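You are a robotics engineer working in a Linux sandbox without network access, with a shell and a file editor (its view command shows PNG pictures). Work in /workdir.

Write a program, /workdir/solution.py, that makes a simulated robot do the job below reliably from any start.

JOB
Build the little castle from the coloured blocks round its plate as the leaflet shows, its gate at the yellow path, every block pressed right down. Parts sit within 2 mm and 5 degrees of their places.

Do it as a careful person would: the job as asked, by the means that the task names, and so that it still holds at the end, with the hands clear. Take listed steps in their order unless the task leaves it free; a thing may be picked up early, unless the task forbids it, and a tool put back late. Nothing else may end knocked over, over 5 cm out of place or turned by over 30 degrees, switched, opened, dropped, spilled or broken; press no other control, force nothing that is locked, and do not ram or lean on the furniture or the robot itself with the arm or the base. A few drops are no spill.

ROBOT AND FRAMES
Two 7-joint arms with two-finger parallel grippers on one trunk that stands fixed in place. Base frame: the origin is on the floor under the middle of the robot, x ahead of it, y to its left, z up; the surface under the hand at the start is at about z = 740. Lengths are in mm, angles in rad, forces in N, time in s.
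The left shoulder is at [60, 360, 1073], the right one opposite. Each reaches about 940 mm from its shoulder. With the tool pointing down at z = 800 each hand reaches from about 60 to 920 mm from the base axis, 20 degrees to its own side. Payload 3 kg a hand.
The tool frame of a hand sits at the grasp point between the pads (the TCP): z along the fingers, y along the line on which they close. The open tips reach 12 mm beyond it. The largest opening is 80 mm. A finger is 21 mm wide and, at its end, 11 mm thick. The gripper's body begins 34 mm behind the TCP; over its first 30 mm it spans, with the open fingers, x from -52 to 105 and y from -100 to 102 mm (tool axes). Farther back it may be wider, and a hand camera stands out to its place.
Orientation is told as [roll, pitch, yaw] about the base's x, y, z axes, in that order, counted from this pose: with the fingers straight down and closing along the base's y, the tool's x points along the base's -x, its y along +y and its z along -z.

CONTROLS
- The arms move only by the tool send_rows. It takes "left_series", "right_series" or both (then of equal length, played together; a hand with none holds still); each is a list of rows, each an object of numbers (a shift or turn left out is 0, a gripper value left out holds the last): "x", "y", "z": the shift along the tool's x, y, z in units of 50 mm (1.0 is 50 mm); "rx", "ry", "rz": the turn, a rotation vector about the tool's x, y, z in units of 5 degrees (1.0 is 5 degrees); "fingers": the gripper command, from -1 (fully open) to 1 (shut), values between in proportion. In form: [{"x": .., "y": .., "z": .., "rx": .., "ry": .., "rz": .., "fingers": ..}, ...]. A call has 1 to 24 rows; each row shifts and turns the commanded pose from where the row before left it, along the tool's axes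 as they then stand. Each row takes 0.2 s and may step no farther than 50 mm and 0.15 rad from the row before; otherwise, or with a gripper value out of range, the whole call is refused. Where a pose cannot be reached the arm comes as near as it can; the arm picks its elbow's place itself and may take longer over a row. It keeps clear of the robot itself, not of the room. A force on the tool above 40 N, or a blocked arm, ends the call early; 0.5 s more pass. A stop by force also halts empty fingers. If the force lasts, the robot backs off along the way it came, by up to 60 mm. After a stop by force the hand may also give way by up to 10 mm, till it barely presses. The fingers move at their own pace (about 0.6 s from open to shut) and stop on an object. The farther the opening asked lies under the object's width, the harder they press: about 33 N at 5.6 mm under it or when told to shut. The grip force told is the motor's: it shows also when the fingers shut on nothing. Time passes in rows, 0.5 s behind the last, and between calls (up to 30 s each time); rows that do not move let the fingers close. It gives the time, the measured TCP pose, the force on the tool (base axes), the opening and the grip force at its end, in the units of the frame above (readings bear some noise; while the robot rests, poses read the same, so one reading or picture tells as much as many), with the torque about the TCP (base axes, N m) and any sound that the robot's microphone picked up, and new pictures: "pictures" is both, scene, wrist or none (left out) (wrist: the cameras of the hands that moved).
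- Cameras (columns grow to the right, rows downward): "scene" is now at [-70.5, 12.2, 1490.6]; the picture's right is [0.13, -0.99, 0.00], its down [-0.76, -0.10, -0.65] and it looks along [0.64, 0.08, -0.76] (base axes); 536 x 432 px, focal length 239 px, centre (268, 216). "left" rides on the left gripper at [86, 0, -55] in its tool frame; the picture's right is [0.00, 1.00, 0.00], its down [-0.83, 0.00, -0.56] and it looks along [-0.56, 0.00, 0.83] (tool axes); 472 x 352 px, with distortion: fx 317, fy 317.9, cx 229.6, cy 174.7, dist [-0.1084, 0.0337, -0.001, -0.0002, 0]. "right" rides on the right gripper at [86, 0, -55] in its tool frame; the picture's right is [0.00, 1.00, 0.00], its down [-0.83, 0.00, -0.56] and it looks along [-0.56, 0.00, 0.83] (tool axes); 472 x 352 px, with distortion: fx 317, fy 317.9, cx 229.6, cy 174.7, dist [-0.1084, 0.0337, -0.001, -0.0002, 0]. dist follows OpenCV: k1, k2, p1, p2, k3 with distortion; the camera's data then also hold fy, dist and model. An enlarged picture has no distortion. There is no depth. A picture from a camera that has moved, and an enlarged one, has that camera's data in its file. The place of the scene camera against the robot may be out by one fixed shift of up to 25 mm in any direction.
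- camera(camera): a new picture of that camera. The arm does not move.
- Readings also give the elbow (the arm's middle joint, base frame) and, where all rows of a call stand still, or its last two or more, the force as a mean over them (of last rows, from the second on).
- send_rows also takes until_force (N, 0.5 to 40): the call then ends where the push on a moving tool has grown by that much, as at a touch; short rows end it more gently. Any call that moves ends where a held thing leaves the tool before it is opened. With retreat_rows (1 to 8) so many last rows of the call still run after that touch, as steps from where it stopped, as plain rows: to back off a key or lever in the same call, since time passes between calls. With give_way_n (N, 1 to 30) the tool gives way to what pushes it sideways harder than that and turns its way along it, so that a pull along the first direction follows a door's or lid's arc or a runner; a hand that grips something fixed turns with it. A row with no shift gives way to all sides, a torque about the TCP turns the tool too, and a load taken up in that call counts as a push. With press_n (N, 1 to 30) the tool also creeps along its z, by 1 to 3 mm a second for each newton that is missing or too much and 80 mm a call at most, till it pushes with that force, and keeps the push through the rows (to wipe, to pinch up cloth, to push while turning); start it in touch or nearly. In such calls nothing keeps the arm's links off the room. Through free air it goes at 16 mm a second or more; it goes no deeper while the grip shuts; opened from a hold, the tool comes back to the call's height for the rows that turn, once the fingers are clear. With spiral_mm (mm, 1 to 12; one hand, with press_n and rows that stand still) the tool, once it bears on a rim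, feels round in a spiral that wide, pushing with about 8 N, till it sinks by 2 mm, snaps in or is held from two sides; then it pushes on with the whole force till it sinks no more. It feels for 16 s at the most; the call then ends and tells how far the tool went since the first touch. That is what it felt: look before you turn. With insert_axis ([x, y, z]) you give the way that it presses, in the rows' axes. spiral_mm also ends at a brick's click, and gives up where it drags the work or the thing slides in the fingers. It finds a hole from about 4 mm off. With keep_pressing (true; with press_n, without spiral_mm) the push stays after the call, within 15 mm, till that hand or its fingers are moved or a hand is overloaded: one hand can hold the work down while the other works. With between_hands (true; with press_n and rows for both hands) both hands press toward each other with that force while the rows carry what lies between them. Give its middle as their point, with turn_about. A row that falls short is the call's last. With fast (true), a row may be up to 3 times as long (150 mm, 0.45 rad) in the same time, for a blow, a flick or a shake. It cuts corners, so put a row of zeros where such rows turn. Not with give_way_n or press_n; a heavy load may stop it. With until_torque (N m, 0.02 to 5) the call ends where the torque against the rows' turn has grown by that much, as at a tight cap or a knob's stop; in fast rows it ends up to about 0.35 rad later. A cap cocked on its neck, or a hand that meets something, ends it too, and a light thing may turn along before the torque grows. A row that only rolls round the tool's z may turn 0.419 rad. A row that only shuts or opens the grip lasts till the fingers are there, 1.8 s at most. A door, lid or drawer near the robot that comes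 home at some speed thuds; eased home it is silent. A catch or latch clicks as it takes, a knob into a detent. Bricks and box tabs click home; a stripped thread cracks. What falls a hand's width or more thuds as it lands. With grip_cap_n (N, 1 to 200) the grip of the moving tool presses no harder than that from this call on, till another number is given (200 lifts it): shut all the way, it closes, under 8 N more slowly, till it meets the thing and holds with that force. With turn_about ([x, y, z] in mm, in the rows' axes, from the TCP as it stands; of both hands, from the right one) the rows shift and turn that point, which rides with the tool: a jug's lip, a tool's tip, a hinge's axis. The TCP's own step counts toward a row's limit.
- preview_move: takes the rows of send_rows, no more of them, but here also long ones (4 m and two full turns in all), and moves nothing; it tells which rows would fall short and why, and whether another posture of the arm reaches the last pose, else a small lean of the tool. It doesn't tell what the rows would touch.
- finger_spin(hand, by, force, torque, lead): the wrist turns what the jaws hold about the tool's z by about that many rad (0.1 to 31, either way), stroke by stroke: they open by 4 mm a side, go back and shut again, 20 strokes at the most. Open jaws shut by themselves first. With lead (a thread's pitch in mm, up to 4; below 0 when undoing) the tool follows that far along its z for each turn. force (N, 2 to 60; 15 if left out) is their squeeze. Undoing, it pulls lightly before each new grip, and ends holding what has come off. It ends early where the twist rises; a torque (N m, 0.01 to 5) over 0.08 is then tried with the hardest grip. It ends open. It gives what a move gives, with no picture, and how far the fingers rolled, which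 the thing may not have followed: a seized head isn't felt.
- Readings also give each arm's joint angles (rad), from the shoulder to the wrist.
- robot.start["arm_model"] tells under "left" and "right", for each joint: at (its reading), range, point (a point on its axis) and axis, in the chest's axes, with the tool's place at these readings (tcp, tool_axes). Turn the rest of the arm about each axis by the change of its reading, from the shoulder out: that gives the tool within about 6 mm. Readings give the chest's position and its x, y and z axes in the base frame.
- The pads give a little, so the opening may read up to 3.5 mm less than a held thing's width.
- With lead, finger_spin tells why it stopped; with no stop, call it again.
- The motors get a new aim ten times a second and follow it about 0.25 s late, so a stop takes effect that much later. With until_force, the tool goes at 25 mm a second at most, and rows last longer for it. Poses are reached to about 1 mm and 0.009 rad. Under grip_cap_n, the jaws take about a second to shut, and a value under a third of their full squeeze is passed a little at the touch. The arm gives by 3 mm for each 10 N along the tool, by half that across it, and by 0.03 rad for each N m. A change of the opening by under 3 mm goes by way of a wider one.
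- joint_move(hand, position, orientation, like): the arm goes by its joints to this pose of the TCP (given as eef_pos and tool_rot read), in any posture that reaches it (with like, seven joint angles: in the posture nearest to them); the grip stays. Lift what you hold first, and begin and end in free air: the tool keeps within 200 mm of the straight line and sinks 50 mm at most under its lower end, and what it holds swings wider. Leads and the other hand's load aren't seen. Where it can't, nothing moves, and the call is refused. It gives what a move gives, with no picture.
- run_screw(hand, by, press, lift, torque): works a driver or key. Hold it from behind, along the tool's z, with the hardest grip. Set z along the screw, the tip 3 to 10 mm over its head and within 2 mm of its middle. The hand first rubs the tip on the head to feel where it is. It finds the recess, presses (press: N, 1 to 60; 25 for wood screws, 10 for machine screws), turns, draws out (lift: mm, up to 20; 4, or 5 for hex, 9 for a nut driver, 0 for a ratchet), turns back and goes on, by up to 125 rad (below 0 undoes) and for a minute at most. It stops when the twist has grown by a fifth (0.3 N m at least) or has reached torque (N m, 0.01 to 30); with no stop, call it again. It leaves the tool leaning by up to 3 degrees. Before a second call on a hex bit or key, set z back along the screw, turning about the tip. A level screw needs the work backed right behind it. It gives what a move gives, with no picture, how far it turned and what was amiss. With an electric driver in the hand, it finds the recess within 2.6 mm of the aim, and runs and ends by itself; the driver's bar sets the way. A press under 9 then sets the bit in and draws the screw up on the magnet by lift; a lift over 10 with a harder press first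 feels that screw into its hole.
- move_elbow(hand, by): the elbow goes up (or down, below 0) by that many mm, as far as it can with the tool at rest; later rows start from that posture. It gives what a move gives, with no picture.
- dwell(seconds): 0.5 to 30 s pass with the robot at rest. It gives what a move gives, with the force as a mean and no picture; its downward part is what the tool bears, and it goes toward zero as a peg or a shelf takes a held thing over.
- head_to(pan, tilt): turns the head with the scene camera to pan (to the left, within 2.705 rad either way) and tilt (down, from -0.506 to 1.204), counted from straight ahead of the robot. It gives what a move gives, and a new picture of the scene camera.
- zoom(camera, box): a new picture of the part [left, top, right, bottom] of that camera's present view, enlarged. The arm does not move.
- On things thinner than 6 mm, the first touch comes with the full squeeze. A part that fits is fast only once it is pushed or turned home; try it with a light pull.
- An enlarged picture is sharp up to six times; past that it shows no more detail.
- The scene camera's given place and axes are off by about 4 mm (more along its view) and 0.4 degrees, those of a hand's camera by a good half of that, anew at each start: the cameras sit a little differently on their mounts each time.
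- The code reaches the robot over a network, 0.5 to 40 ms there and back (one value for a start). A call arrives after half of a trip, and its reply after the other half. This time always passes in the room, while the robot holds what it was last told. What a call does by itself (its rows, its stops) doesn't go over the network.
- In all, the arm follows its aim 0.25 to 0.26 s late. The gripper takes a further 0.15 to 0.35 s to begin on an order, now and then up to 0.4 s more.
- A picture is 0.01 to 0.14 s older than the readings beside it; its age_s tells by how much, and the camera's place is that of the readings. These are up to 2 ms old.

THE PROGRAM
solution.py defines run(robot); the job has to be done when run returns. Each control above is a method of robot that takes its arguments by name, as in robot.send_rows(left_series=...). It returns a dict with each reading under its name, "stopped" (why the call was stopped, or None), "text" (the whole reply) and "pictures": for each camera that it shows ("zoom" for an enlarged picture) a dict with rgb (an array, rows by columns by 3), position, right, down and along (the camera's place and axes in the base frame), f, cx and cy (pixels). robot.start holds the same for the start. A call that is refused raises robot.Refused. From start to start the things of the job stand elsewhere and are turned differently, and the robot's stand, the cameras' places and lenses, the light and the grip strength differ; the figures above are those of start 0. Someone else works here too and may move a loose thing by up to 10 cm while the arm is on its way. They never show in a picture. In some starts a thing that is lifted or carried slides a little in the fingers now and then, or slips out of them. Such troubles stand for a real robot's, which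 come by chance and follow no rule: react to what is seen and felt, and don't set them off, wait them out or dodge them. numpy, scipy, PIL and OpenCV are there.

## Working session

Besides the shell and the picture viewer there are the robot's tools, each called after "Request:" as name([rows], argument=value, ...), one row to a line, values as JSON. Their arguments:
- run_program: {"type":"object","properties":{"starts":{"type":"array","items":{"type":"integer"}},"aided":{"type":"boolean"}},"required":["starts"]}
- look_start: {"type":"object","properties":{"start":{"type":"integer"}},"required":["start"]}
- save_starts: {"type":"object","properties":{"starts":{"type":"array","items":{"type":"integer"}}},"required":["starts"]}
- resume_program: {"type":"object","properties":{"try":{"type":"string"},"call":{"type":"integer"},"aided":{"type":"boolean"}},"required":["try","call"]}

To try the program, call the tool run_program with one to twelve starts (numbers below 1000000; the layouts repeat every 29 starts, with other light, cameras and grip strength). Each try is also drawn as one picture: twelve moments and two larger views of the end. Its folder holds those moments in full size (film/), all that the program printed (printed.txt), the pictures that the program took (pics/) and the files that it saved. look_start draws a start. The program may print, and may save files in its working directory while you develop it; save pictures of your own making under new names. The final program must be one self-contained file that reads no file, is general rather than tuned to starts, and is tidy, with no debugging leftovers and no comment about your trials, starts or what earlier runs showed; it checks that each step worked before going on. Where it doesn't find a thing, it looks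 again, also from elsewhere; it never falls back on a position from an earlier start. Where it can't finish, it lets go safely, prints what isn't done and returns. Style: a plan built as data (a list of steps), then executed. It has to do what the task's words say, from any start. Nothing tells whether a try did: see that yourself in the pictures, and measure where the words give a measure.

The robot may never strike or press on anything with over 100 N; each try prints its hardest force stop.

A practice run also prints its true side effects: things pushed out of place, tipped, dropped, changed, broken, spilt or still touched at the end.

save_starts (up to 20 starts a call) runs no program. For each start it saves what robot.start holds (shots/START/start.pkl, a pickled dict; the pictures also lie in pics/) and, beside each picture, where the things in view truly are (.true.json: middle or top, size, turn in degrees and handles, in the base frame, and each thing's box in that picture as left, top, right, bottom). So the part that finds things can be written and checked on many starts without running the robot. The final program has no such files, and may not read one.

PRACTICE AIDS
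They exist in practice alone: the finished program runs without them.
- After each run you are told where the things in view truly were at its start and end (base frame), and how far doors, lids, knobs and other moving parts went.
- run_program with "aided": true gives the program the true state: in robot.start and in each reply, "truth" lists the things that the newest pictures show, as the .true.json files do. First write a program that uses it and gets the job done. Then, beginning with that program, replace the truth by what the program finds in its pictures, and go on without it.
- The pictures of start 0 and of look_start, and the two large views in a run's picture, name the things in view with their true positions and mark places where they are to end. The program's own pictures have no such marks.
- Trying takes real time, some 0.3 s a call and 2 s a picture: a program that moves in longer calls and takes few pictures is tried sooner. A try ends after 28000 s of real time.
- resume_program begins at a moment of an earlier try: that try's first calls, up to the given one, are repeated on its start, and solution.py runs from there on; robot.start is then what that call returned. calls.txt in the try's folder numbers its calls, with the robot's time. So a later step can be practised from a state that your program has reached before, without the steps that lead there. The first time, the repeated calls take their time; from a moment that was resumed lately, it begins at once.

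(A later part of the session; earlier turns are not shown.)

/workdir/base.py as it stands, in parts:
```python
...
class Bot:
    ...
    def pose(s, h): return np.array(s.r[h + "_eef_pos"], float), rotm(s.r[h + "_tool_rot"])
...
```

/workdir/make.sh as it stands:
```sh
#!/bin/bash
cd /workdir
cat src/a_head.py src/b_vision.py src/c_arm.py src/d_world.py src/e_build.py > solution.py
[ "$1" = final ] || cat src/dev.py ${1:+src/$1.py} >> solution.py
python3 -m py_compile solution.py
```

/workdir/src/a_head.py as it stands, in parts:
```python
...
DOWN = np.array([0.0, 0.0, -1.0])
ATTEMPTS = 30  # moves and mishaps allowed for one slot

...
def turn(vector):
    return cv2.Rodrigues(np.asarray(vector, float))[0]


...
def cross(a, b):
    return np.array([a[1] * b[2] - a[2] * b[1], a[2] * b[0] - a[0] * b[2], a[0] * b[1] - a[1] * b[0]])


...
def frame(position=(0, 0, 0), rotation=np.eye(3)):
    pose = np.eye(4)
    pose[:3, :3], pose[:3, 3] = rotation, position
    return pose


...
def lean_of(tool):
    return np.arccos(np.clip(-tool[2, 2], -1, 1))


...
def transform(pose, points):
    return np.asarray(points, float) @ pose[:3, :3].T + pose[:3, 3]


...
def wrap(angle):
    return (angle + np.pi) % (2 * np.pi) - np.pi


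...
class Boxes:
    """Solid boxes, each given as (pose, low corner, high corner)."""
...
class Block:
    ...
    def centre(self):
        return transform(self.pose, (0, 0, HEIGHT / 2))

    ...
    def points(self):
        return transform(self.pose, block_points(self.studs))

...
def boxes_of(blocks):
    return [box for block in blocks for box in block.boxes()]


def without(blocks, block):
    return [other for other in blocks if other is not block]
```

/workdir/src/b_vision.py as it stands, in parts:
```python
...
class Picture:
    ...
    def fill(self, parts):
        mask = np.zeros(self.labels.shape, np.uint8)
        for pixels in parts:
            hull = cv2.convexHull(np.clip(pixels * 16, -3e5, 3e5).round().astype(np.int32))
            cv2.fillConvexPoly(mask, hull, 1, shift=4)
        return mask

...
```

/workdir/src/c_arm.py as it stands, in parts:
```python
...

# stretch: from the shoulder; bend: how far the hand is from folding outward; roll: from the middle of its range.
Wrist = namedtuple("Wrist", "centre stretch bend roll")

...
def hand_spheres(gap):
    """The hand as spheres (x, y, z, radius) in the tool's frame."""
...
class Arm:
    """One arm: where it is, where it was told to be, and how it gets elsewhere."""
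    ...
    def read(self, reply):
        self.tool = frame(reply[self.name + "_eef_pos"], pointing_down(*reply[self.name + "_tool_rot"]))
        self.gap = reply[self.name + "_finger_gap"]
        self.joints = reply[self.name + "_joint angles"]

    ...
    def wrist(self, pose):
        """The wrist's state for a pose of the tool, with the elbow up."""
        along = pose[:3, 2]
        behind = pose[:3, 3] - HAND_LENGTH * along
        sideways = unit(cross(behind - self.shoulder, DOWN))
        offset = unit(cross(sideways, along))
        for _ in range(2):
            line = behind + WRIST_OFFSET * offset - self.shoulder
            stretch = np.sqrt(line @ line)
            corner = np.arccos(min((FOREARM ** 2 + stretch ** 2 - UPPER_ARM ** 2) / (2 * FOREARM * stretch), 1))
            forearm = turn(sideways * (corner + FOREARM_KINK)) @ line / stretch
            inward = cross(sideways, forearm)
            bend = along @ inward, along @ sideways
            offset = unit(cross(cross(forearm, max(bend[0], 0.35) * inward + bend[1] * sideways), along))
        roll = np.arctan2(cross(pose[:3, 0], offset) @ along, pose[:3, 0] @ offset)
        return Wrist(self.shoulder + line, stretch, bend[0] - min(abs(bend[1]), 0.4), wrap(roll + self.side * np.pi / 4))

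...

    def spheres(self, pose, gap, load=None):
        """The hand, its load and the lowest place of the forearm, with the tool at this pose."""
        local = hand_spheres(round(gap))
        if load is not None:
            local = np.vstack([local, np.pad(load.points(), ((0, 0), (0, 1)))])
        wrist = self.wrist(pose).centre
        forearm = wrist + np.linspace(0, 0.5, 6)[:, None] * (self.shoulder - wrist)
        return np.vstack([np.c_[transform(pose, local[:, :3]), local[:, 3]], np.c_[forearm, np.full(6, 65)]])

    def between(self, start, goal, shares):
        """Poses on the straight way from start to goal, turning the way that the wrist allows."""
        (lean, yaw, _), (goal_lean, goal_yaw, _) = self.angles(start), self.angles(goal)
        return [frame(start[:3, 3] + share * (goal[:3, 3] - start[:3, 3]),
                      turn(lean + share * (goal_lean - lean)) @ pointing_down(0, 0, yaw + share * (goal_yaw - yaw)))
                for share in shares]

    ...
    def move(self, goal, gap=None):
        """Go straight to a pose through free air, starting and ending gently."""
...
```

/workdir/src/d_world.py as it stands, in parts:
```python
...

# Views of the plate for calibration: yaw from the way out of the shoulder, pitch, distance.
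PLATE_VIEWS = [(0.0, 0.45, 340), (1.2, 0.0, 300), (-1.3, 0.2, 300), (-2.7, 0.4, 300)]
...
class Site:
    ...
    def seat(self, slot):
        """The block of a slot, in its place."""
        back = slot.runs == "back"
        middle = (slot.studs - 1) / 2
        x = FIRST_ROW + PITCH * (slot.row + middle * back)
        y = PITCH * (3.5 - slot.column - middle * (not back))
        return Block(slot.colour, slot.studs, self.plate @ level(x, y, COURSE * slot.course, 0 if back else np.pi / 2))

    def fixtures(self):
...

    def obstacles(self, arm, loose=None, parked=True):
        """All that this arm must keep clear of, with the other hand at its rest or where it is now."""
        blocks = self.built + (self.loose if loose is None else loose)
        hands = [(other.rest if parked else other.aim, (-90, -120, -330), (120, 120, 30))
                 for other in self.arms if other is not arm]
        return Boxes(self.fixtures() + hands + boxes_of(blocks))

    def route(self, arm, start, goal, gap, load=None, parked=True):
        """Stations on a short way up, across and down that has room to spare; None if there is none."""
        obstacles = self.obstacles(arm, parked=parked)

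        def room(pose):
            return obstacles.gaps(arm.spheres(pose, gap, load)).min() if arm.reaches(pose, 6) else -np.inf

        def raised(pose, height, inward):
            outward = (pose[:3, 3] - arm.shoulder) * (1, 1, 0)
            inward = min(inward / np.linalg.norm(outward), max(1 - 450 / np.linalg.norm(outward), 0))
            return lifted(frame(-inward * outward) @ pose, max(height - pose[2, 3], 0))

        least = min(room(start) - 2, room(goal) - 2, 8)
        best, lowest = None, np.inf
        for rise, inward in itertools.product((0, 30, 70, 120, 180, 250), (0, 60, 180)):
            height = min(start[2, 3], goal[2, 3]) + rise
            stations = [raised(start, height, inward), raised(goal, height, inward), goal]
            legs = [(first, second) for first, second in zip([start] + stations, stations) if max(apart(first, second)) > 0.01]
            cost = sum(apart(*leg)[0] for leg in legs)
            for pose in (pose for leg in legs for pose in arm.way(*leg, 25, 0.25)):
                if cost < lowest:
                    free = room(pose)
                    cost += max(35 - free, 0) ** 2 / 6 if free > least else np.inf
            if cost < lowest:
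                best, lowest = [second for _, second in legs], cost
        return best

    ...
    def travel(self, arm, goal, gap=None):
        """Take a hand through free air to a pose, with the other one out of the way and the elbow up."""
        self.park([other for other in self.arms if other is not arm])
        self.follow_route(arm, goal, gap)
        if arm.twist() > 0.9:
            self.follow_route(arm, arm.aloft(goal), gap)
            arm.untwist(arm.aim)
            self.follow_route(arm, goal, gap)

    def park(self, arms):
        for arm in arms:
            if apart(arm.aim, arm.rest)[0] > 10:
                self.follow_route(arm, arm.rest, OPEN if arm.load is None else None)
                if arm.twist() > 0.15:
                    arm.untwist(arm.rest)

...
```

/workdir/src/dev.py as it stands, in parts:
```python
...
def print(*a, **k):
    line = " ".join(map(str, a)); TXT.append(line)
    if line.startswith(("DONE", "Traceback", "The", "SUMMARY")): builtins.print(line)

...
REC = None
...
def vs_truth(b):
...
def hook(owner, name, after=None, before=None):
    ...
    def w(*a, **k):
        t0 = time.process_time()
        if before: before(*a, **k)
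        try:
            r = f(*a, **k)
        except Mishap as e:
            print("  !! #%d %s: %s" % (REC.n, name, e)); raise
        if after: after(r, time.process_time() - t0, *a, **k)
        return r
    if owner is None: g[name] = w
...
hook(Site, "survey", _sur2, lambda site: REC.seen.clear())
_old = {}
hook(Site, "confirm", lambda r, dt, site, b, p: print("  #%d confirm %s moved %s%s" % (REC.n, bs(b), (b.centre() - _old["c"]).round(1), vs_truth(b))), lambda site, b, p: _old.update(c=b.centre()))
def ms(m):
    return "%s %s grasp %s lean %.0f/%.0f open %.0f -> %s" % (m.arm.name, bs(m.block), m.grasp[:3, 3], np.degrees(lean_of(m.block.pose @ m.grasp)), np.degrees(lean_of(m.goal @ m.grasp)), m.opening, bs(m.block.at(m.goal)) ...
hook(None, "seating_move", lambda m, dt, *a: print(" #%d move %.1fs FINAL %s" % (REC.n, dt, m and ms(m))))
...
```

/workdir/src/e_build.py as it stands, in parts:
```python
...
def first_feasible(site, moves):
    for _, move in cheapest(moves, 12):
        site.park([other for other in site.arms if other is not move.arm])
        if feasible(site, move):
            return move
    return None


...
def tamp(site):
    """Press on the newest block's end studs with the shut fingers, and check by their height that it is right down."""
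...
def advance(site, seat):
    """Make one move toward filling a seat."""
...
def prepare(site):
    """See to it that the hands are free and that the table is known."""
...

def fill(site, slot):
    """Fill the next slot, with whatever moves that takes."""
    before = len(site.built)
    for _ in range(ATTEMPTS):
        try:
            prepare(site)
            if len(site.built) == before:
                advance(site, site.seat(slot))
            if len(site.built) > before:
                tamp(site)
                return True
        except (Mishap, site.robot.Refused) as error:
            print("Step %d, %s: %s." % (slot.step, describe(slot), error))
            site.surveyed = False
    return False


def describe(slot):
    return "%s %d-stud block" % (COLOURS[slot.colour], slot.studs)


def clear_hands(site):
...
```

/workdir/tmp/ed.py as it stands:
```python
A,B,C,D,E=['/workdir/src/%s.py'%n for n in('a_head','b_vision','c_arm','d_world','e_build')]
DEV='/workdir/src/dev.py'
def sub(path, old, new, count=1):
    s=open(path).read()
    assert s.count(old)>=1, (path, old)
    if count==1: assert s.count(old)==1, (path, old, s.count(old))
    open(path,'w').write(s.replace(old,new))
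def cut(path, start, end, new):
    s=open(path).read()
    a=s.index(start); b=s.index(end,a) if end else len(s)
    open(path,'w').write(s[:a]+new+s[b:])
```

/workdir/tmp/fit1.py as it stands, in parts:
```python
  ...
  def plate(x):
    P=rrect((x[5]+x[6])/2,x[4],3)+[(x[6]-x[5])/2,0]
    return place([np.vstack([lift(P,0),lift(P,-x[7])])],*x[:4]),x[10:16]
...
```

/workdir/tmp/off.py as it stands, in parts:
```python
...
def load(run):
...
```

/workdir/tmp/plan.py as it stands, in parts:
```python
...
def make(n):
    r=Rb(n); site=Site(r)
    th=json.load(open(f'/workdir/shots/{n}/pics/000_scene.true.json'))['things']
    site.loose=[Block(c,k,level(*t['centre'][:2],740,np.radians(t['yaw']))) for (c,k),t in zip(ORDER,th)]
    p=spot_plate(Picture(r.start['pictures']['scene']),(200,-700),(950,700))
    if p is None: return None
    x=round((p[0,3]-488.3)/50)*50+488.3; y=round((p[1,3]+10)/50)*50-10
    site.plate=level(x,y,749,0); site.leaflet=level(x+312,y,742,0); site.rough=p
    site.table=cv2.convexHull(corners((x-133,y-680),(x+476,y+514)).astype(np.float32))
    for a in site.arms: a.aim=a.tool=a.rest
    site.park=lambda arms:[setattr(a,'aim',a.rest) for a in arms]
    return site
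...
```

```bash
cd /workdir/tmp && cat > fk.py <<'EOF'
from off import *
def fk(model,q,chest=(0,0,1073)):
    T=np.eye(4); pts=[]; axes=[]
    for p,ax,at,qq in zip(model['point'],model['axis'],model['at'],q):
        p=np.array(p); ax=np.array(ax)
        pts.append(transform(T,p)+chest); axes.append(T[:3,:3]@ax)
        T=T@frame(p,turn(ax*(qq-at)))@frame(-p)
    return np.array(pts),np.array(axes),transform(T,model['tcp'])+chest
class R: pass
if __name__=='__main__':
  import re
  for run,ns in (('020_start58',(644,645,646,647,648,650,660,696)),('020_start76',(548,549,551,552,553,554,555))):
    log=pickle.load(open(f'/workdir/runs/{run}/log.pkl','rb')); r0=R(); r0.start=log[0][2]; a=Arm(r0,'right')
    print(re.findall(r'leaflet.*',open(f'/workdir/runs/{run}/dev.txt').read())[0])
    for n in ns:
        r=log[n][2]
        if isinstance(r,str) or 'right_eef_pos' not in r: continue
        a.read(r); pts,axes,tcp=fk(r0.start['arm_model']['right'],a.joints)
        print(n,'elbow',pts[3].round(),r['right_elbow'],'wrist',pts[5].round(),'model',a.wrist(a.tool).centre.round(),'j7',pts[6].round(),'tcp',tcp.round(),a.tool[:3,3].round(),'ax6',axes[5].round(2),(r['stopped'] or '')[18:70])
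EOF
python3 fk.py; cd ..; grep -n -B12 -A12 "#646 t" runs/020_start58/dev.txt | cut -c1-250 | grep -v "until_force"
```

```text
leaflet [796.73  10.99 742.  ] yaw -1.0
645 elbow [ 329. -200. 1164.] [328.7, -198.7, 1162.2] wrist [ 655. -290.  964.] model [ 678. -305.  989.] j7 [ 734. -362.  876.] tcp [ 734. -448.  825.] [ 734. -448.  824.] ax6 [-0.44  0.46 -0.77] 
646 elbow [ 340. -205. 1137.] [340.8, -201.8, 1136.0] wrist [ 659. -292.  925.] model [ 684. -306.  950.] j7 [ 738. -361.  835.] tcp [ 739. -447.  783.] [ 739. -447.  784.] ax6 [-0.47  0.45 -0.76] (right hand): the arm was blocked (forearm on someth
647 elbow [ 332. -203. 1163.] [336.3, -203.7, 1166.9] wrist [ 657. -291.  962.] model [ 680. -305.  987.] j7 [ 737. -362.  873.] tcp [ 737. -448.  822.] [ 737. -448.  822.] ax6 [-0.45  0.46 -0.77] 
648 elbow [ 332. -282. 1237.] [334.5, -284.0, 1238.7] wrist [ 649. -381. 1028.] model [ 649. -417. 1037.] j7 [ 736. -425.  930.] tcp [ 737. -449.  833.] [ 736. -449.  832.] ax6 [ 0.21  0.95 -0.24] 
650 elbow [ 358. -426. 1189.] [358.7, -424.4, 1188.7] wrist [ 676. -580. 1019.] model [ 674. -581. 1017.] j7 [ 736. -527.  906.] tcp [ 736. -444.  849.] [ 736. -444.  850.] ax6 [0.73 0.39 0.57] right hand): the arm was blocked (hand on something 
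660 elbow [ 332. -429. 1241.] [333.1, -427.0, 1238.3] wrist [ 674. -587. 1129.] model [ 671. -588. 1125.] j7 [ 741. -525. 1025.] tcp [ 740. -440.  972.] [ 739. -440.  971.] ax6 [0.62 0.43 0.66] right hand): the arm was blocked; the commanded pose
696 elbow [ 323. -444. 1248.] [322.1, -446.3, 1248.7] wrist [ 675. -589. 1152.] model [ 672. -592. 1149.] j7 [ 744. -521. 1053.] tcp [ 741. -435. 1002.] [ 740. -436. 1002.] ax6 [0.57 0.44 0.7 ] right hand): the arm was blocked (hand on something 
leaflet [754.34  20.64 742.  ] yaw -3.4
548 elbow [ 338. -194. 1115.] [337.8, -194.9, 1115.0] wrist [ 679. -320.  968.] model [ 704. -343. 1008.] j7 [ 765. -405.  900.] tcp [ 765. -492.  850.] [ 765. -492.  850.] ax6 [-0.19  0.49 -0.85] 
551 elbow [ 344. -200. 1093.] [343.0, -201.2, 1094.0] wrist [ 683. -323.  937.] model [ 709. -345.  977.] j7 [ 769. -406.  868.] tcp [ 770. -492.  818.] [ 770. -492.  819.] ax6 [-0.21  0.49 -0.85] right hand): the arm was blocked (forearm on somethi
552 elbow [ 338. -194. 1118.] [338.0, -194.3, 1120.4] wrist [ 681. -321.  976.] model [ 705. -343. 1015.] j7 [ 768. -406.  909.] tcp [ 769. -492.  860.] [ 769. -492.  859.] ax6 [-0.18  0.49 -0.85] 
553 elbow [ 337. -192. 1115.] [335.6, -192.4, 1115.2] wrist [ 678. -317.  967.] model [ 703. -339. 1007.] j7 [ 764. -402.  898.] tcp [ 763. -489.  848.] [ 764. -488.  849.] ax6 [-0.2   0.49 -0.85] 
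554 elbow [ 104. -266. 1383.] [101.6, -265.2, 1380.5] wrist [ 455. -407. 1277.] model [ 448. -430. 1277.] j7 [ 533. -446. 1169.] tcp [ 532. -446. 1069.] [ 533. -445. 1070.] ax6 [ 0.44  0.9  -0.  ] 
224-      TRUE ODD {'name': 'two-stud castle block', 'centre': [737.0, 286.0, 16.0], 'size': [66.0, 33.0, 58.0], 'yaw': -80.0, 'tilt': 90, 'foot_top_z': [0.0, 33.0]}
225-      TRUE ODD {'name': 'two-stud castle block', 'centre': [370.0, -174.0, 756.0], 'size': [66.0, 33.0, 58.0], 'yaw': 82.0, 'tilt': 90, 'foot_top_z': [740.0, 773.0]}
226- #621 RELAY 8.9s right green2 c=[ 369.9 -174.4  756. ] yaw 81.4 tilt 90 z=[ 0.99 -0.15  0.  ] grasp [ 0.   11.47  8.46] lean 8/8 open 80 -> green2 c=[ 674.9 -489.1  756. ] yaw 0.0 tilt 90 z=[ 0. -1.  0.]
227-  #623 confirm green2 c=[ 370.8 -174.7  756. ] yaw 82.0 tilt 90 z=[ 0.99 -0.14  0.  ] moved [ 0.9 -0.3  0. ] | truth two-s d=[ 0.8 -0.7  0. ] dyaw 0.0 tilt 90
229-  #631 load True shift [0.18 0.   0.93] pitch -0.7 | truth two-s d=[ 0.1  0.4 -1. ] dyaw 0.0 tilt 92
231-  #633 release green2 c=[ 675.9 -490.4  756.1] yaw -0.0 tilt 90 z=[-0. -1.  0.]
232- #636 RELAY 3.0s right green2 c=[ 674.9 -489.1  756. ] yaw 0.0 tilt 90 z=[ 0. -1.  0.] grasp [ 0.   11.03 33.75] lean 30/60 open 80 -> green2 c=[ 734.9 -460.1  769. ] yaw 0.0
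233-  #638 confirm green2 c=[ 675.9 -489.5  756. ] yaw -0.2 tilt 90 z=[-0. -1.  0.] moved [ 1.  -0.3  0. ] | truth two-s d=[-0.1  0.5  0. ] dyaw -0.2 tilt 90
235-  #644 load True shift [-0.27  0.    0.43] pitch 0.7 | truth two-s d=[-0.2 -0.5 -0.1] dyaw 0.2 tilt 0
237-      text: the right forearm leant on something, up to 41 N / hardest press of base, trunk or arm so far: 41 N / stops so far: 1
238-  !! #646 feel: stopped in row 15 (right hand): the arm was blocked (forearm on something outside); the commanded pose is now the measured one
239-  !! #646 put_down: stopped in row 15 (right hand): the arm was blocked (forearm on something outside); the commanded pose is now the measured one
240-Step 5, green 2-stud block: stopped in row 15 (right hand): the arm was blocked (forearm on something outside); the commanded pose is now the measured one.
241-   #650 t=1536.7 right 9 rows  -> [ 735.8 -444.5  849.5] [0.14, 0.967, -1.395] F=[-0.5 -0.3 -0.4] gap 65.1 elbow z 1189 | stopped in row 5 (right hand): the arm was blocked (hand on something outside); the commanded pose is now the measured one
242-      text: the right wrist leant on something, up to 30 N / hardest press of base, trunk or arm so far: 41 N / stops so far: 2
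243-  !! #650 put_down: stopped in row 5 (right hand): the arm was blocked (hand on something outside); the commanded pose is now the measured one
244-Step 5, green 2-stud block: stopped in row 5 (right hand): the arm was blocked (hand on something outside); the commanded pose is now the measured one.
245-   #652 t=1539.3 right 3 rows  -> [ 737.8 -442.8  882.1] [0.117, 0.981, -1.423] F=[1.  0.4 0.3] gap 65.1 elbow z 1201 | stopped in row 3 (right hand): the arm was blocked; the commanded pose is now the measured one
246-      text: the right wrist leant on something, up to 18 N / hardest press of base, trunk or arm so far: 41 N / stops so far: 3
247-  !! #652 put_down: stopped in row 3 (right hand): the arm was blocked; the commanded pose is now the measured one
248-Step 5, green 2-stud block: stopped in row 3 (right hand): the arm was blocked; the commanded pose is now the measured one.
```

View /workdir/runs/020_start58/film.png

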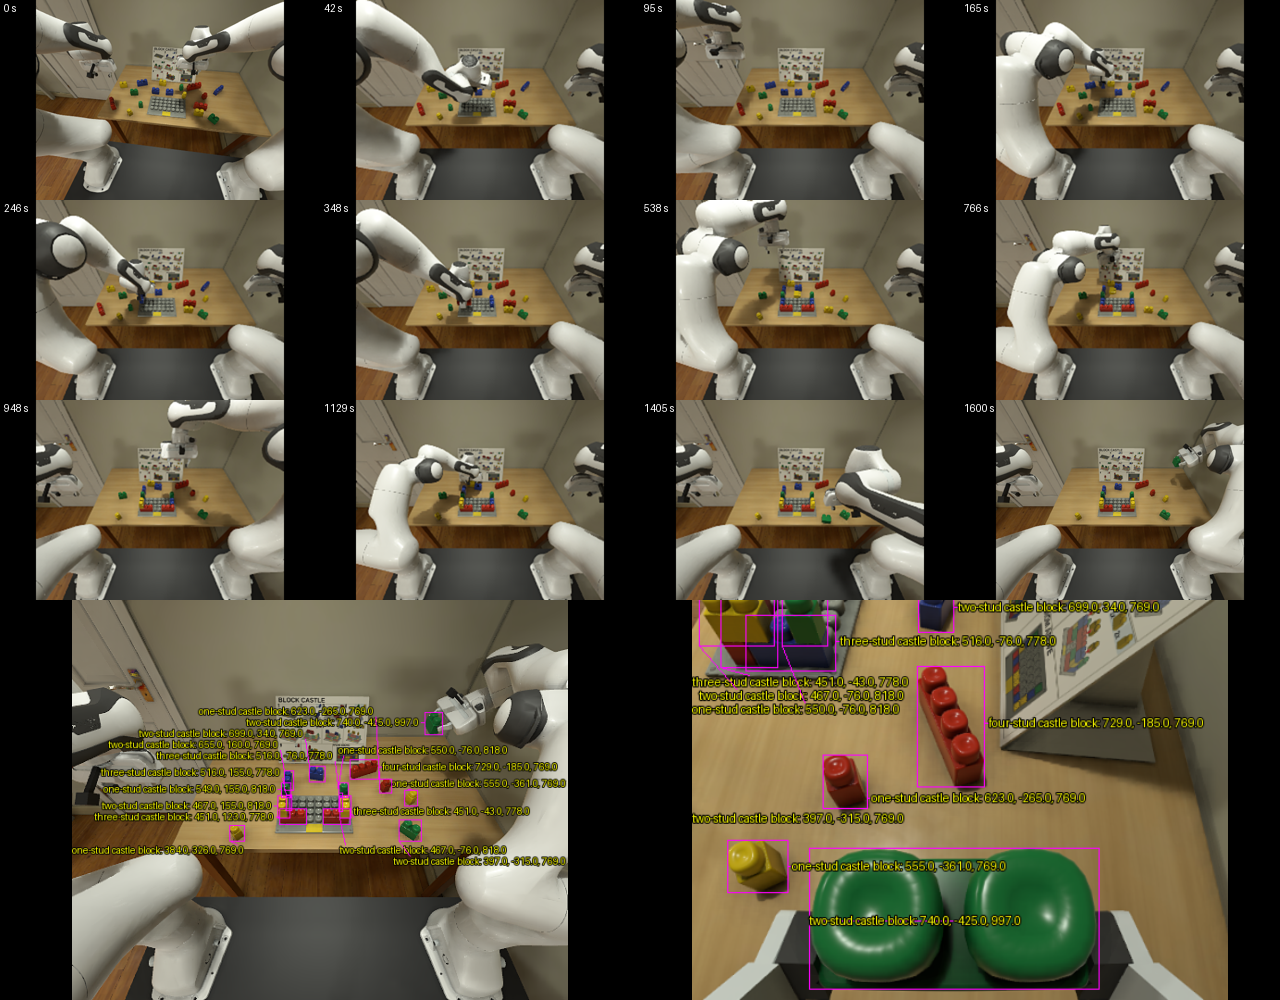

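```bash
cd /workdir/tmp && cat > t21.py <<'EOF'
from fk import *
import re
for run in sorted(glob.glob('/workdir/runs/020_*')):
    txt=open(run+'/dev.txt').read(); log=pickle.load(open(run+'/log.pkl','rb'))
    t0=[t for t in log[0][2]['truth'] if 'stud' in t['name']] if isinstance(log[0][2]['truth'],list) else log[0][2]['truth']['things']
    for m in re.finditer(r'!! #(\d+) confirm',txt):
        n=int(m[1]); r=log[n][2]; h=log[n][1]['camera']; p=r['pictures'][h]
        prev=[log[k][2] for k in range(n) if log[k][0]=='send_rows'][-1]
        tr=r['truth']; tr=tr['things'] if isinstance(tr,dict) else tr
        c=np.array(prev[h+'_eef_pos'])
        print(run[-7:],n,h,c,[(t['name'][:4],t['centre'][:2],min(np.linalg.norm(np.array(t['centre'])-u['centre']) for u in t0).round()) for t in tr if np.linalg.norm((t['centre']-c)[:2])<140])
    jm=[(n,r) for n,(name,kw,r) in enumerate(log) if name=='joint_move' and not isinstance(r,str)]
    held=[(n,log[n][1]['hand'][0],log[n-2][2][log[n][1]['hand']+'_joint angles'][2]) for n,r in jm if 25<r[log[n][1]['hand']+'_finger_gap']<70 and r[log[n][1]['hand']+'_finger_force']>10]
    print('   untwists',len(jm),'with load',held,'picks',txt.count('confirm '))
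EOF
python3 t21.py; grep -n -A8 "#88 RELAY" ../runs/020_start76/dev.txt | cut -c1-260
```

```text
   untwists 13 with load [] picks 18
start61 72 right [646.  -56.5 853.3] [('two-', [619.0, -14.0], np.float64(51.0))]
   untwists 11 with load [] picks 15
   untwists 10 with load [] picks 11
start68 56 right [ 494.6 -277.5  850.2] [('two-', [495.0, -277.0], np.float64(0.0)), ('two-', [531.0, -405.0], np.float64(0.0))]
   untwists 43 with load [] picks 7
start69 70 left [601.8 131.6 850.7] [('thre', [732.0, 173.0], np.float64(0.0)), ('one-', [532.0, 154.0], np.float64(0.0)), ('two-', [652.0, 222.0], np.float64(0.0)), ('two-', [602.0, 132.0], np.float64(0.0))]
   untwists 63 with load [] picks 23
start76 365 left [521.5 314.1 849.9] [('thre', [491.0, 309.0], np.float64(1.0)), ('two-', [504.0, 261.0], np.float64(35.0)), ('two-', [612.0, 358.0], np.float64(0.0))]
   untwists 60 with load [] picks 30
40: #88 RELAY 17.9s left yellow2 c=[547.6 107.  769. ] yaw 94.2 grasp [ 0.   0.  35.5] lean 0/0 open 56 -> yellow2 c=[705.1 300.2 769. ] yaw 180.0
41-  #90 confirm yellow2 c=[547.2 106.7 769. ] yaw 94.5 moved [-0.4 -0.3  0. ] | truth two-s d=[ 0.2 -0.3  0. ] dyaw 0.5 tilt 0
42-   #95 t=258.6 left 10 rows {'until_force': 6} -> [547.4 106.4 775.8] [0.0, 0.0, -1.497] F=[-0.5 -0.9  0.3] gap 56.1 elbow z 1299 | 
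43-  #101 load True shift [ 0.62  0.   -0.17] pitch 0.3 | truth two-s d=[-1.1  0.2  0.1] dyaw -0.2 tilt 0
44-   #103 t=271.5 left 24 rows {'until_force': 4} -> [705.2 298.7 801.8] [0.0, -0.009, -0.002] F=[-0.5  0.4  0.4] gap 26.5 elbow z 1267 | stopped in row 7 (left hand): touch
45-  #103 release yellow2 c=[704.4 298.7 795.4] yaw 179.9
46-  !! #105 put_down: the block came down on something
47-Step 2, blue 3-stud block: the block came down on something.
48-   #116 joint_move left -> [-0.422, -0.874, -0.01, 2.815, -0.007, 1.199, -0.428] None
```

```bash
cd /workdir/tmp && python3 - <<'EOF'
from ed import *
sub(C,'''# stretch: from the shoulder; bend: how far the hand is from folding outward; roll: from the middle of its range.
Wrist = namedtuple("Wrist", "centre stretch bend roll")''','''# stretch: from the shoulder; bend: how far the hand is from folding outward; roll: from the middle of its range.
Wrist = namedtuple("Wrist", "centre axis stretch bend roll")''')
sub(C,'''        return Wrist(self.shoulder + line, stretch, bend[0] - min(abs(bend[1]), 0.4), wrap(roll + self.side * np.pi / 4))''',
'''        return Wrist(self.shoulder + line, cross(along, offset), stretch,
                     bend[0] - min(abs(bend[1]), 0.4), wrap(roll + self.side * np.pi / 4))''')
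cut(C,'    def spheres(self','    def between','''    def spheres(self, pose, gap, load=None):
        """The hand, its load, the wrist's fork and the lowest place of the forearm, with the tool at this pose."""
        local = hand_spheres(round(gap))
        if load is not None:
            local = np.vstack([local, np.pad(load.points(), ((0, 0), (0, 1)))])
        wrist = self.wrist(pose)
        fork = wrist.centre + np.outer((-85, 85), wrist.axis)
        forearm = wrist.centre + np.outer(np.linspace(0, 0.5, 6), self.shoulder - wrist.centre)
        radii = np.r_[local[:, 3], np.full(2, 55 + 50 * lean_of(pose)), np.full(6, 65)]
        return np.c_[np.vstack([transform(pose, local[:, :3]), fork, forearm]), radii]

''')
cut(D,'    def obstacles(self','    def route(','''    def bounds(self):
        """Beyond the space that the job needs there may be walls."""
        if self.plate is None:
            return []
        x, y = self.plate[:2, 3]
        return [(frame(), (-500, max(y + ASIDE, 620), 0), (1500, 2000, 2000)),
                (frame(), (-500, -2000, 0), (1500, min(y - ASIDE, -620), 2000)),
                (frame(), (x + BEHIND, -2000, 0), (2000, 2000, 2000))]

    def obstacles(self, arm, loose=None, parked=True):
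        """All that this arm must keep clear of, with the other hand at its rest or where it is now."""
        other, = without(self.arms, arm)
        other_arm = [(other.rest if parked else other.aim, (-90, -120, -330), (120, 120, 30)),
                     (frame(other.shoulder), (-170, -170, -350), (170, 170, 400))]
        blocks = self.built + (self.loose if loose is None else loose)
        return Boxes(self.fixtures() + self.bounds() + other_arm + boxes_of(blocks))

''')
sub(D,'''# Views of the plate for calibration''','''ASIDE, BEHIND = 710.0, 510.0  # how far from the plate's middle the arms may go

# Views of the plate for calibration''')
sub(D,'self.park([other for other in self.arms if other is not arm])','self.park(without(self.arms, arm))')
sub(E,'site.park([other for other in site.arms if other is not move.arm])','site.park(without(site.arms, move.arm))')
sub(A,'''def without(blocks, block):
    return [other for other in blocks if other is not block]''','''def without(things, thing):
    return [other for other in things if other is not thing]''')
sub(A,'ATTEMPTS = 30  # moves and mishaps allowed for one slot','MOVES, MISHAPS = 30, 10  # allowed for one slot')
cut(E,'def fill(site','def describe','''def fill(site, slot):
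    """Fill the next slot, with whatever moves that takes. Gives whether that worked."""
    before, mishaps = len(site.built), 0
    for _ in range(MOVES):
        try:
            prepare(site)
            if len(site.built) == before:
                advance(site, site.seat(slot))
            if len(site.built) > before:
                tamp(site)
                return True
        except (Mishap, site.robot.Refused) as error:
            print("Step %d, %s: %s." % (slot.step, describe(slot), error))
            site.surveyed = False
            mishaps += 1
            if mishaps == MISHAPS:
                break
    return False


''')
s=open(DEV).read()
s=s.replace('''_old = {}
''','''_old = {}
hook(None, "match", lambda r, *a: _old.update(m=r))
hook(None, "unexplained", lambda r, *a: _old.update(u=r))
''').replace('''print("  !! #%d %s: %s" % (REC.n, name, e)); raise''','''print("  !! #%d %s: %s" % (REC.n, name, e))
            if name == "confirm": print("      why:", np.round(_old["m"], 3))
            raise''').replace('''(b.centre() - _old["c"]).round(1), vs_truth(b))''','''(b.centre() - _old["c"]).round(1), " fill %.2f spill %.2f" % _old["m"][1:3] + vs_truth(b))''')
open(DEV,'w').write(s)
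EOF
cd .. && ./make.sh && cd tmp && rm snap*.pkl; sed -i 's/site.plate=level(x,y,749,0); site.leaflet=level(x+312,y,742,0)/x=min(x,588.3); site.plate=level(x,y,749,0); site.leaflet=level(x+312,y,742,0)/' plan.py; (OMP_NUM_THREADS=1 python3 plan2.py 0,48,2 > q1.txt 2>&1 &  OMP_NUM_THREADS=1 python3 plan2.py 1,48,2 > q2.txt 2>&1 &) ; sleep 575; cat q1.txt q2.txt | cut -c1-330
```

```text
0 L 0 k 13 y1~[0 1 0]@[128  98] OK 7s 13:l y1~[0 1 0]@[128  98]>y1~[0 1 0]@[176 280] 0/0 4s | 13:l y1~[0 1 0]@[176 280]>y1@[187 340] 30/60 1s
2 L 4 k 13 y1~[1 0 0]@[-21 202] OK 8s 13:l y1~[1 0 0]@[-21 202]>y1~[1 0 0]@[107 449] 52/52 6s | 13:l y1~[1 0 0]@[107 449]>y1@[107 360] 30/60 1s
4 L 8 k 10 r4~[ 0  0 -1]@[134 -16] OK 11s 10:r r4~[ 0  0 -1]@[134 -16]>r4~[-1  0  0]@[ 95 296] 23/68 3s | 10:l r4~[-1  0  0]@[ 95 296]>r4@[ 87 300] 45/45 6s
6 L 11 k 6 y2~[ 0 -1  0]@[258 222] OK 14s 6:l y2~[ 0 -1  0]@[258 222]>y2~[ 0 -1  0]@[ 62 448] 15/15 10s | 6:l y2~[ 0 -1  0]@[ 62 448]>y2@[107 380] 30/60 2s
8 L 0 k 10 r4~[1 0 0]@[ 249 -113] OK 6s 10:r r4~[1 0 0]@[ 249 -113]>r4@[ 267 -360] 60/30 3s
10 L 4 k 11 b2~[ 0  0 -1]@[-49 217] OK 27s 11:l b2~[ 0  0 -1]@[-49 217]>b2~[ 0  0 -1]@[207 360] 15/15 22s | 11:l b2~[ 0  0 -1]@[207 360]>b2~[1 0 0]@[207 449] 30/60 2s | 11:l b2~[1 0 0]@[207 449]>b2@[207 360] 38/52 2s
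12 L 8 k 10 r4~[1 0 0]@[ 236 -214] OK 8s 10:r r4~[1 0 0]@[ 236 -214]>r4@[ 287 -380] 45/45 6s
14 L 11 k 1 b3~[ 0 -1  0]@[-116 -220] OK 17s 1:r b3~[ 0 -1  0]@[-116 -220]>b3~[ 0 -1  0]@[ 167 -491] 0/0 9s | 1:r b3~[ 0 -1  0]@[ 167 -491]>b3~[-1  0  0]@[ 158 -500] 22/68 2s | 1:r b3~[-1  0  0]@[ 158 -500]>b3@[  87 -580] 30/60 4s
16 L 0 k 8 g2~[ 0 -1  0]@[  32 -275] OK 18s 8:r g2~[ 0 -1  0]@[  32 -275]>g2~[ 0 -1  0]@[  67 -429] 0/0 9s | 8:r g2~[ 0 -1  0]@[  67 -429]>g2@[  47 -480] 30/60 6s
18 L 4 k 13 y1~[0 1 0]@[ 155 -152] OK 2s 13:r y1~[0 1 0]@[ 155 -152]>y1@[ 167 -280] 30/60 1s
20 L 8 k 13 y1~[1 0 0]@[264 128] OK 9s 13:r y1~[1 0 0]@[264 128]>y1~[1 0 0]@[ 78 300] 7/7 6s | 13:r y1~[1 0 0]@[ 78 300]>y1@[ 167 -280] 30/60 2s
22 L 11 k 11 b2~[1 0 0]@[ 116 -295] OK 4s 11:r b2~[1 0 0]@[ 116 -295]>b2@[   7 -520] 38/52 1s
24 L 0 k 4 g1~[1 0 0]@[139 -62] OK 45s 4:l b2@[141  -9]>b2@[207 220] 0/0 32s | 4:r g1~[1 0 0]@[139 -62]>g1~[1 0 0]@[ 147 -429] 15/15 9s | 4:r g1~[1 0 0]@[ 147 -429]>g1@[ 167 -480] 30/60 3s
26 L 4 k 13 y1~[0 1 0]@[178  34] OK 8s 13:r y1~[0 1 0]@[178  34]>y1~[0 1 0]@[ 167 -289] 8/8 5s | 13:r y1~[0 1 0]@[ 167 -289]>y1@[ 147 -340] 30/60 2s
28 L 8 k 10 r4~[ 0 -1  0]@[  3 218] OK 11s 10:r r4~[ 0 -1  0]@[  3 218]>r4~[-1  0  0]@[ 31 308] 38/52 1s | 10:l r4~[-1  0  0]@[ 31 308]>r4@[ 27 300] 45/45 8s
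30 L 11 k 1 b3~[-1  0  0]@[  33 -277] OK 4s 1:r b3~[-1  0  0]@[  33 -277]>b3@[  87 -600] 30/60 1s
32 L 0 k 13 y1~[-1  0  0]@[  39 -227] OK 16s 13:l y1~[-1  0  0]@[  39 -227]>y1~[-1  0  0]@[167 289] 30/30 12s | 13:l y1~[-1  0  0]@[167 289]>y1@[187 340] 30/60 2s
1 L 3 k 6 y2~[ 0 -1  0]@[ 238 -226] OK 15s 6:r y2~[ 0 -1  0]@[ 238 -226]>y2~[ 0 -1  0]@[ 238 -500] 8/8 7s | 6:r y2~[ 0 -1  0]@[ 238 -500]>y2@[  47 -520] 30/60 4s
3 L 5 k 11 b2@[-38 199] OK 15s 11:l b2@[-38 199]>b2@[ 27 240] 7/7 12s
5 L 10 k 10 r4~[ 0 -1  0]@[ 124 -184] OK 5s 10:r r4~[ 0 -1  0]@[ 124 -184]>r4~[-1  0  0]@[ 178 -420] 22/68 2s | 10:r r4~[-1  0  0]@[ 178 -420]>r4@[ 167 -480] 30/60 2s
7 L 12 k 14 y2~[0 1 0]@[250 196] OK 11s 14:l y2~[0 1 0]@[250 196]>y2~[0 1 0]@[167 289] 22/22 7s | 14:l y2~[0 1 0]@[167 289]>y2@[147 340] 30/60 2s
9 L 3 k 6 y2~[ 0 -1  0]@[ 227 -321] OK 22s 6:r y2~[ 0 -1  0]@[ 227 -321]>y2~[ 0 -1  0]@[ 238 -500] 8/8 12s | 6:r y2~[ 0 -1  0]@[ 238 -500]>y2@[  47 -520] 30/60 4s
11 L 5 k 1 b3~[-1  0  0]@[ 108 -180] OK 8s 1:r b3~[-1  0  0]@[ 108 -180]>b3@[ 307 -400] 60/30 4s
13 L 10 k 13 y1~[ 0 -1  0]@[-23 215] OK 4s 13:r y1~[ 0 -1  0]@[-23 215]>y1@[ 167 -280] 52/38 3s
15 L 12 k 14 y2~[0 1 0]@[ 239 -121] OK 10s 14:r y2~[0 1 0]@[ 239 -121]>y2~[0 1 0]@[ 207 -369] 8/8 7s | 14:r y2~[0 1 0]@[ 207 -369]>y2@[ 187 -420] 30/60 1s
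17 L 3 k 10 r4~[ 0 -1  0]@[248  43] OK 73s DRAG r4~[ 0 -1  0]@[248  43]>r4~[ 0 -1  0]@[161  66] lean 0.00 32s | 10:r b2@[193  -8]>b2@[ 147 -240] 0/0 33s | 10:r r4~[ 0 -1  0]@[161  66]>r4~[-1  0  0]@[ 258 -380] 22/68 2s | 10:r r4~[-1  0  0]@[ 258 -380]>r4@[ 267 -380] 30/60 3s
19 L 5 k 10 r4~[0 1 0]@[234 -33] OK 21s 10:r r4~[0 1 0]@[234 -33]>r4~[0 1 0]@[ 171 -272] 0/0 8s | 10:r r4~[0 1 0]@[ 171 -272]>r4~[-1  0  0]@[ 175 -284] 23/68 4s | 10:r r4~[-1  0  0]@[ 175 -284]>r4@[ 167 -280] 45/45 7s
```

```bash
pkill -f plan2.py; cd /workdir; ls; cat make.sh; wc -l src/*.py solution.py; ls runs | tail -20
```

```text
__pycache__
base.py
make.sh
pics
runs
shots
solution.py
src
start0
tmp
#!/bin/bash
cd /workdir
cat src/a_head.py src/b_vision.py src/c_arm.py src/d_world.py src/e_build.py > solution.py
[ "$1" = final ] || cat src/dev.py ${1:+src/$1.py} >> solution.py
python3 -m py_compile solution.py
   289 src/a_head.py
   513 src/b_vision.py
   223 src/c_arm.py
   249 src/d_world.py
   130 src/dev.py
    33 src/dropper.py
   448 src/e_build.py
    31 src/probe.py
    12 src/surveyonly.py
  1852 solution.py
  3780 total
016_start17
016_start18
016_start2
016_start3
016_start5
016_start8
017_start2
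018_start0
019_start29
019_start32
019_start37
019_start39
019_start40
019_start47
020_start58
020_start61
020_start66
020_start68
020_start69
020_start76
```

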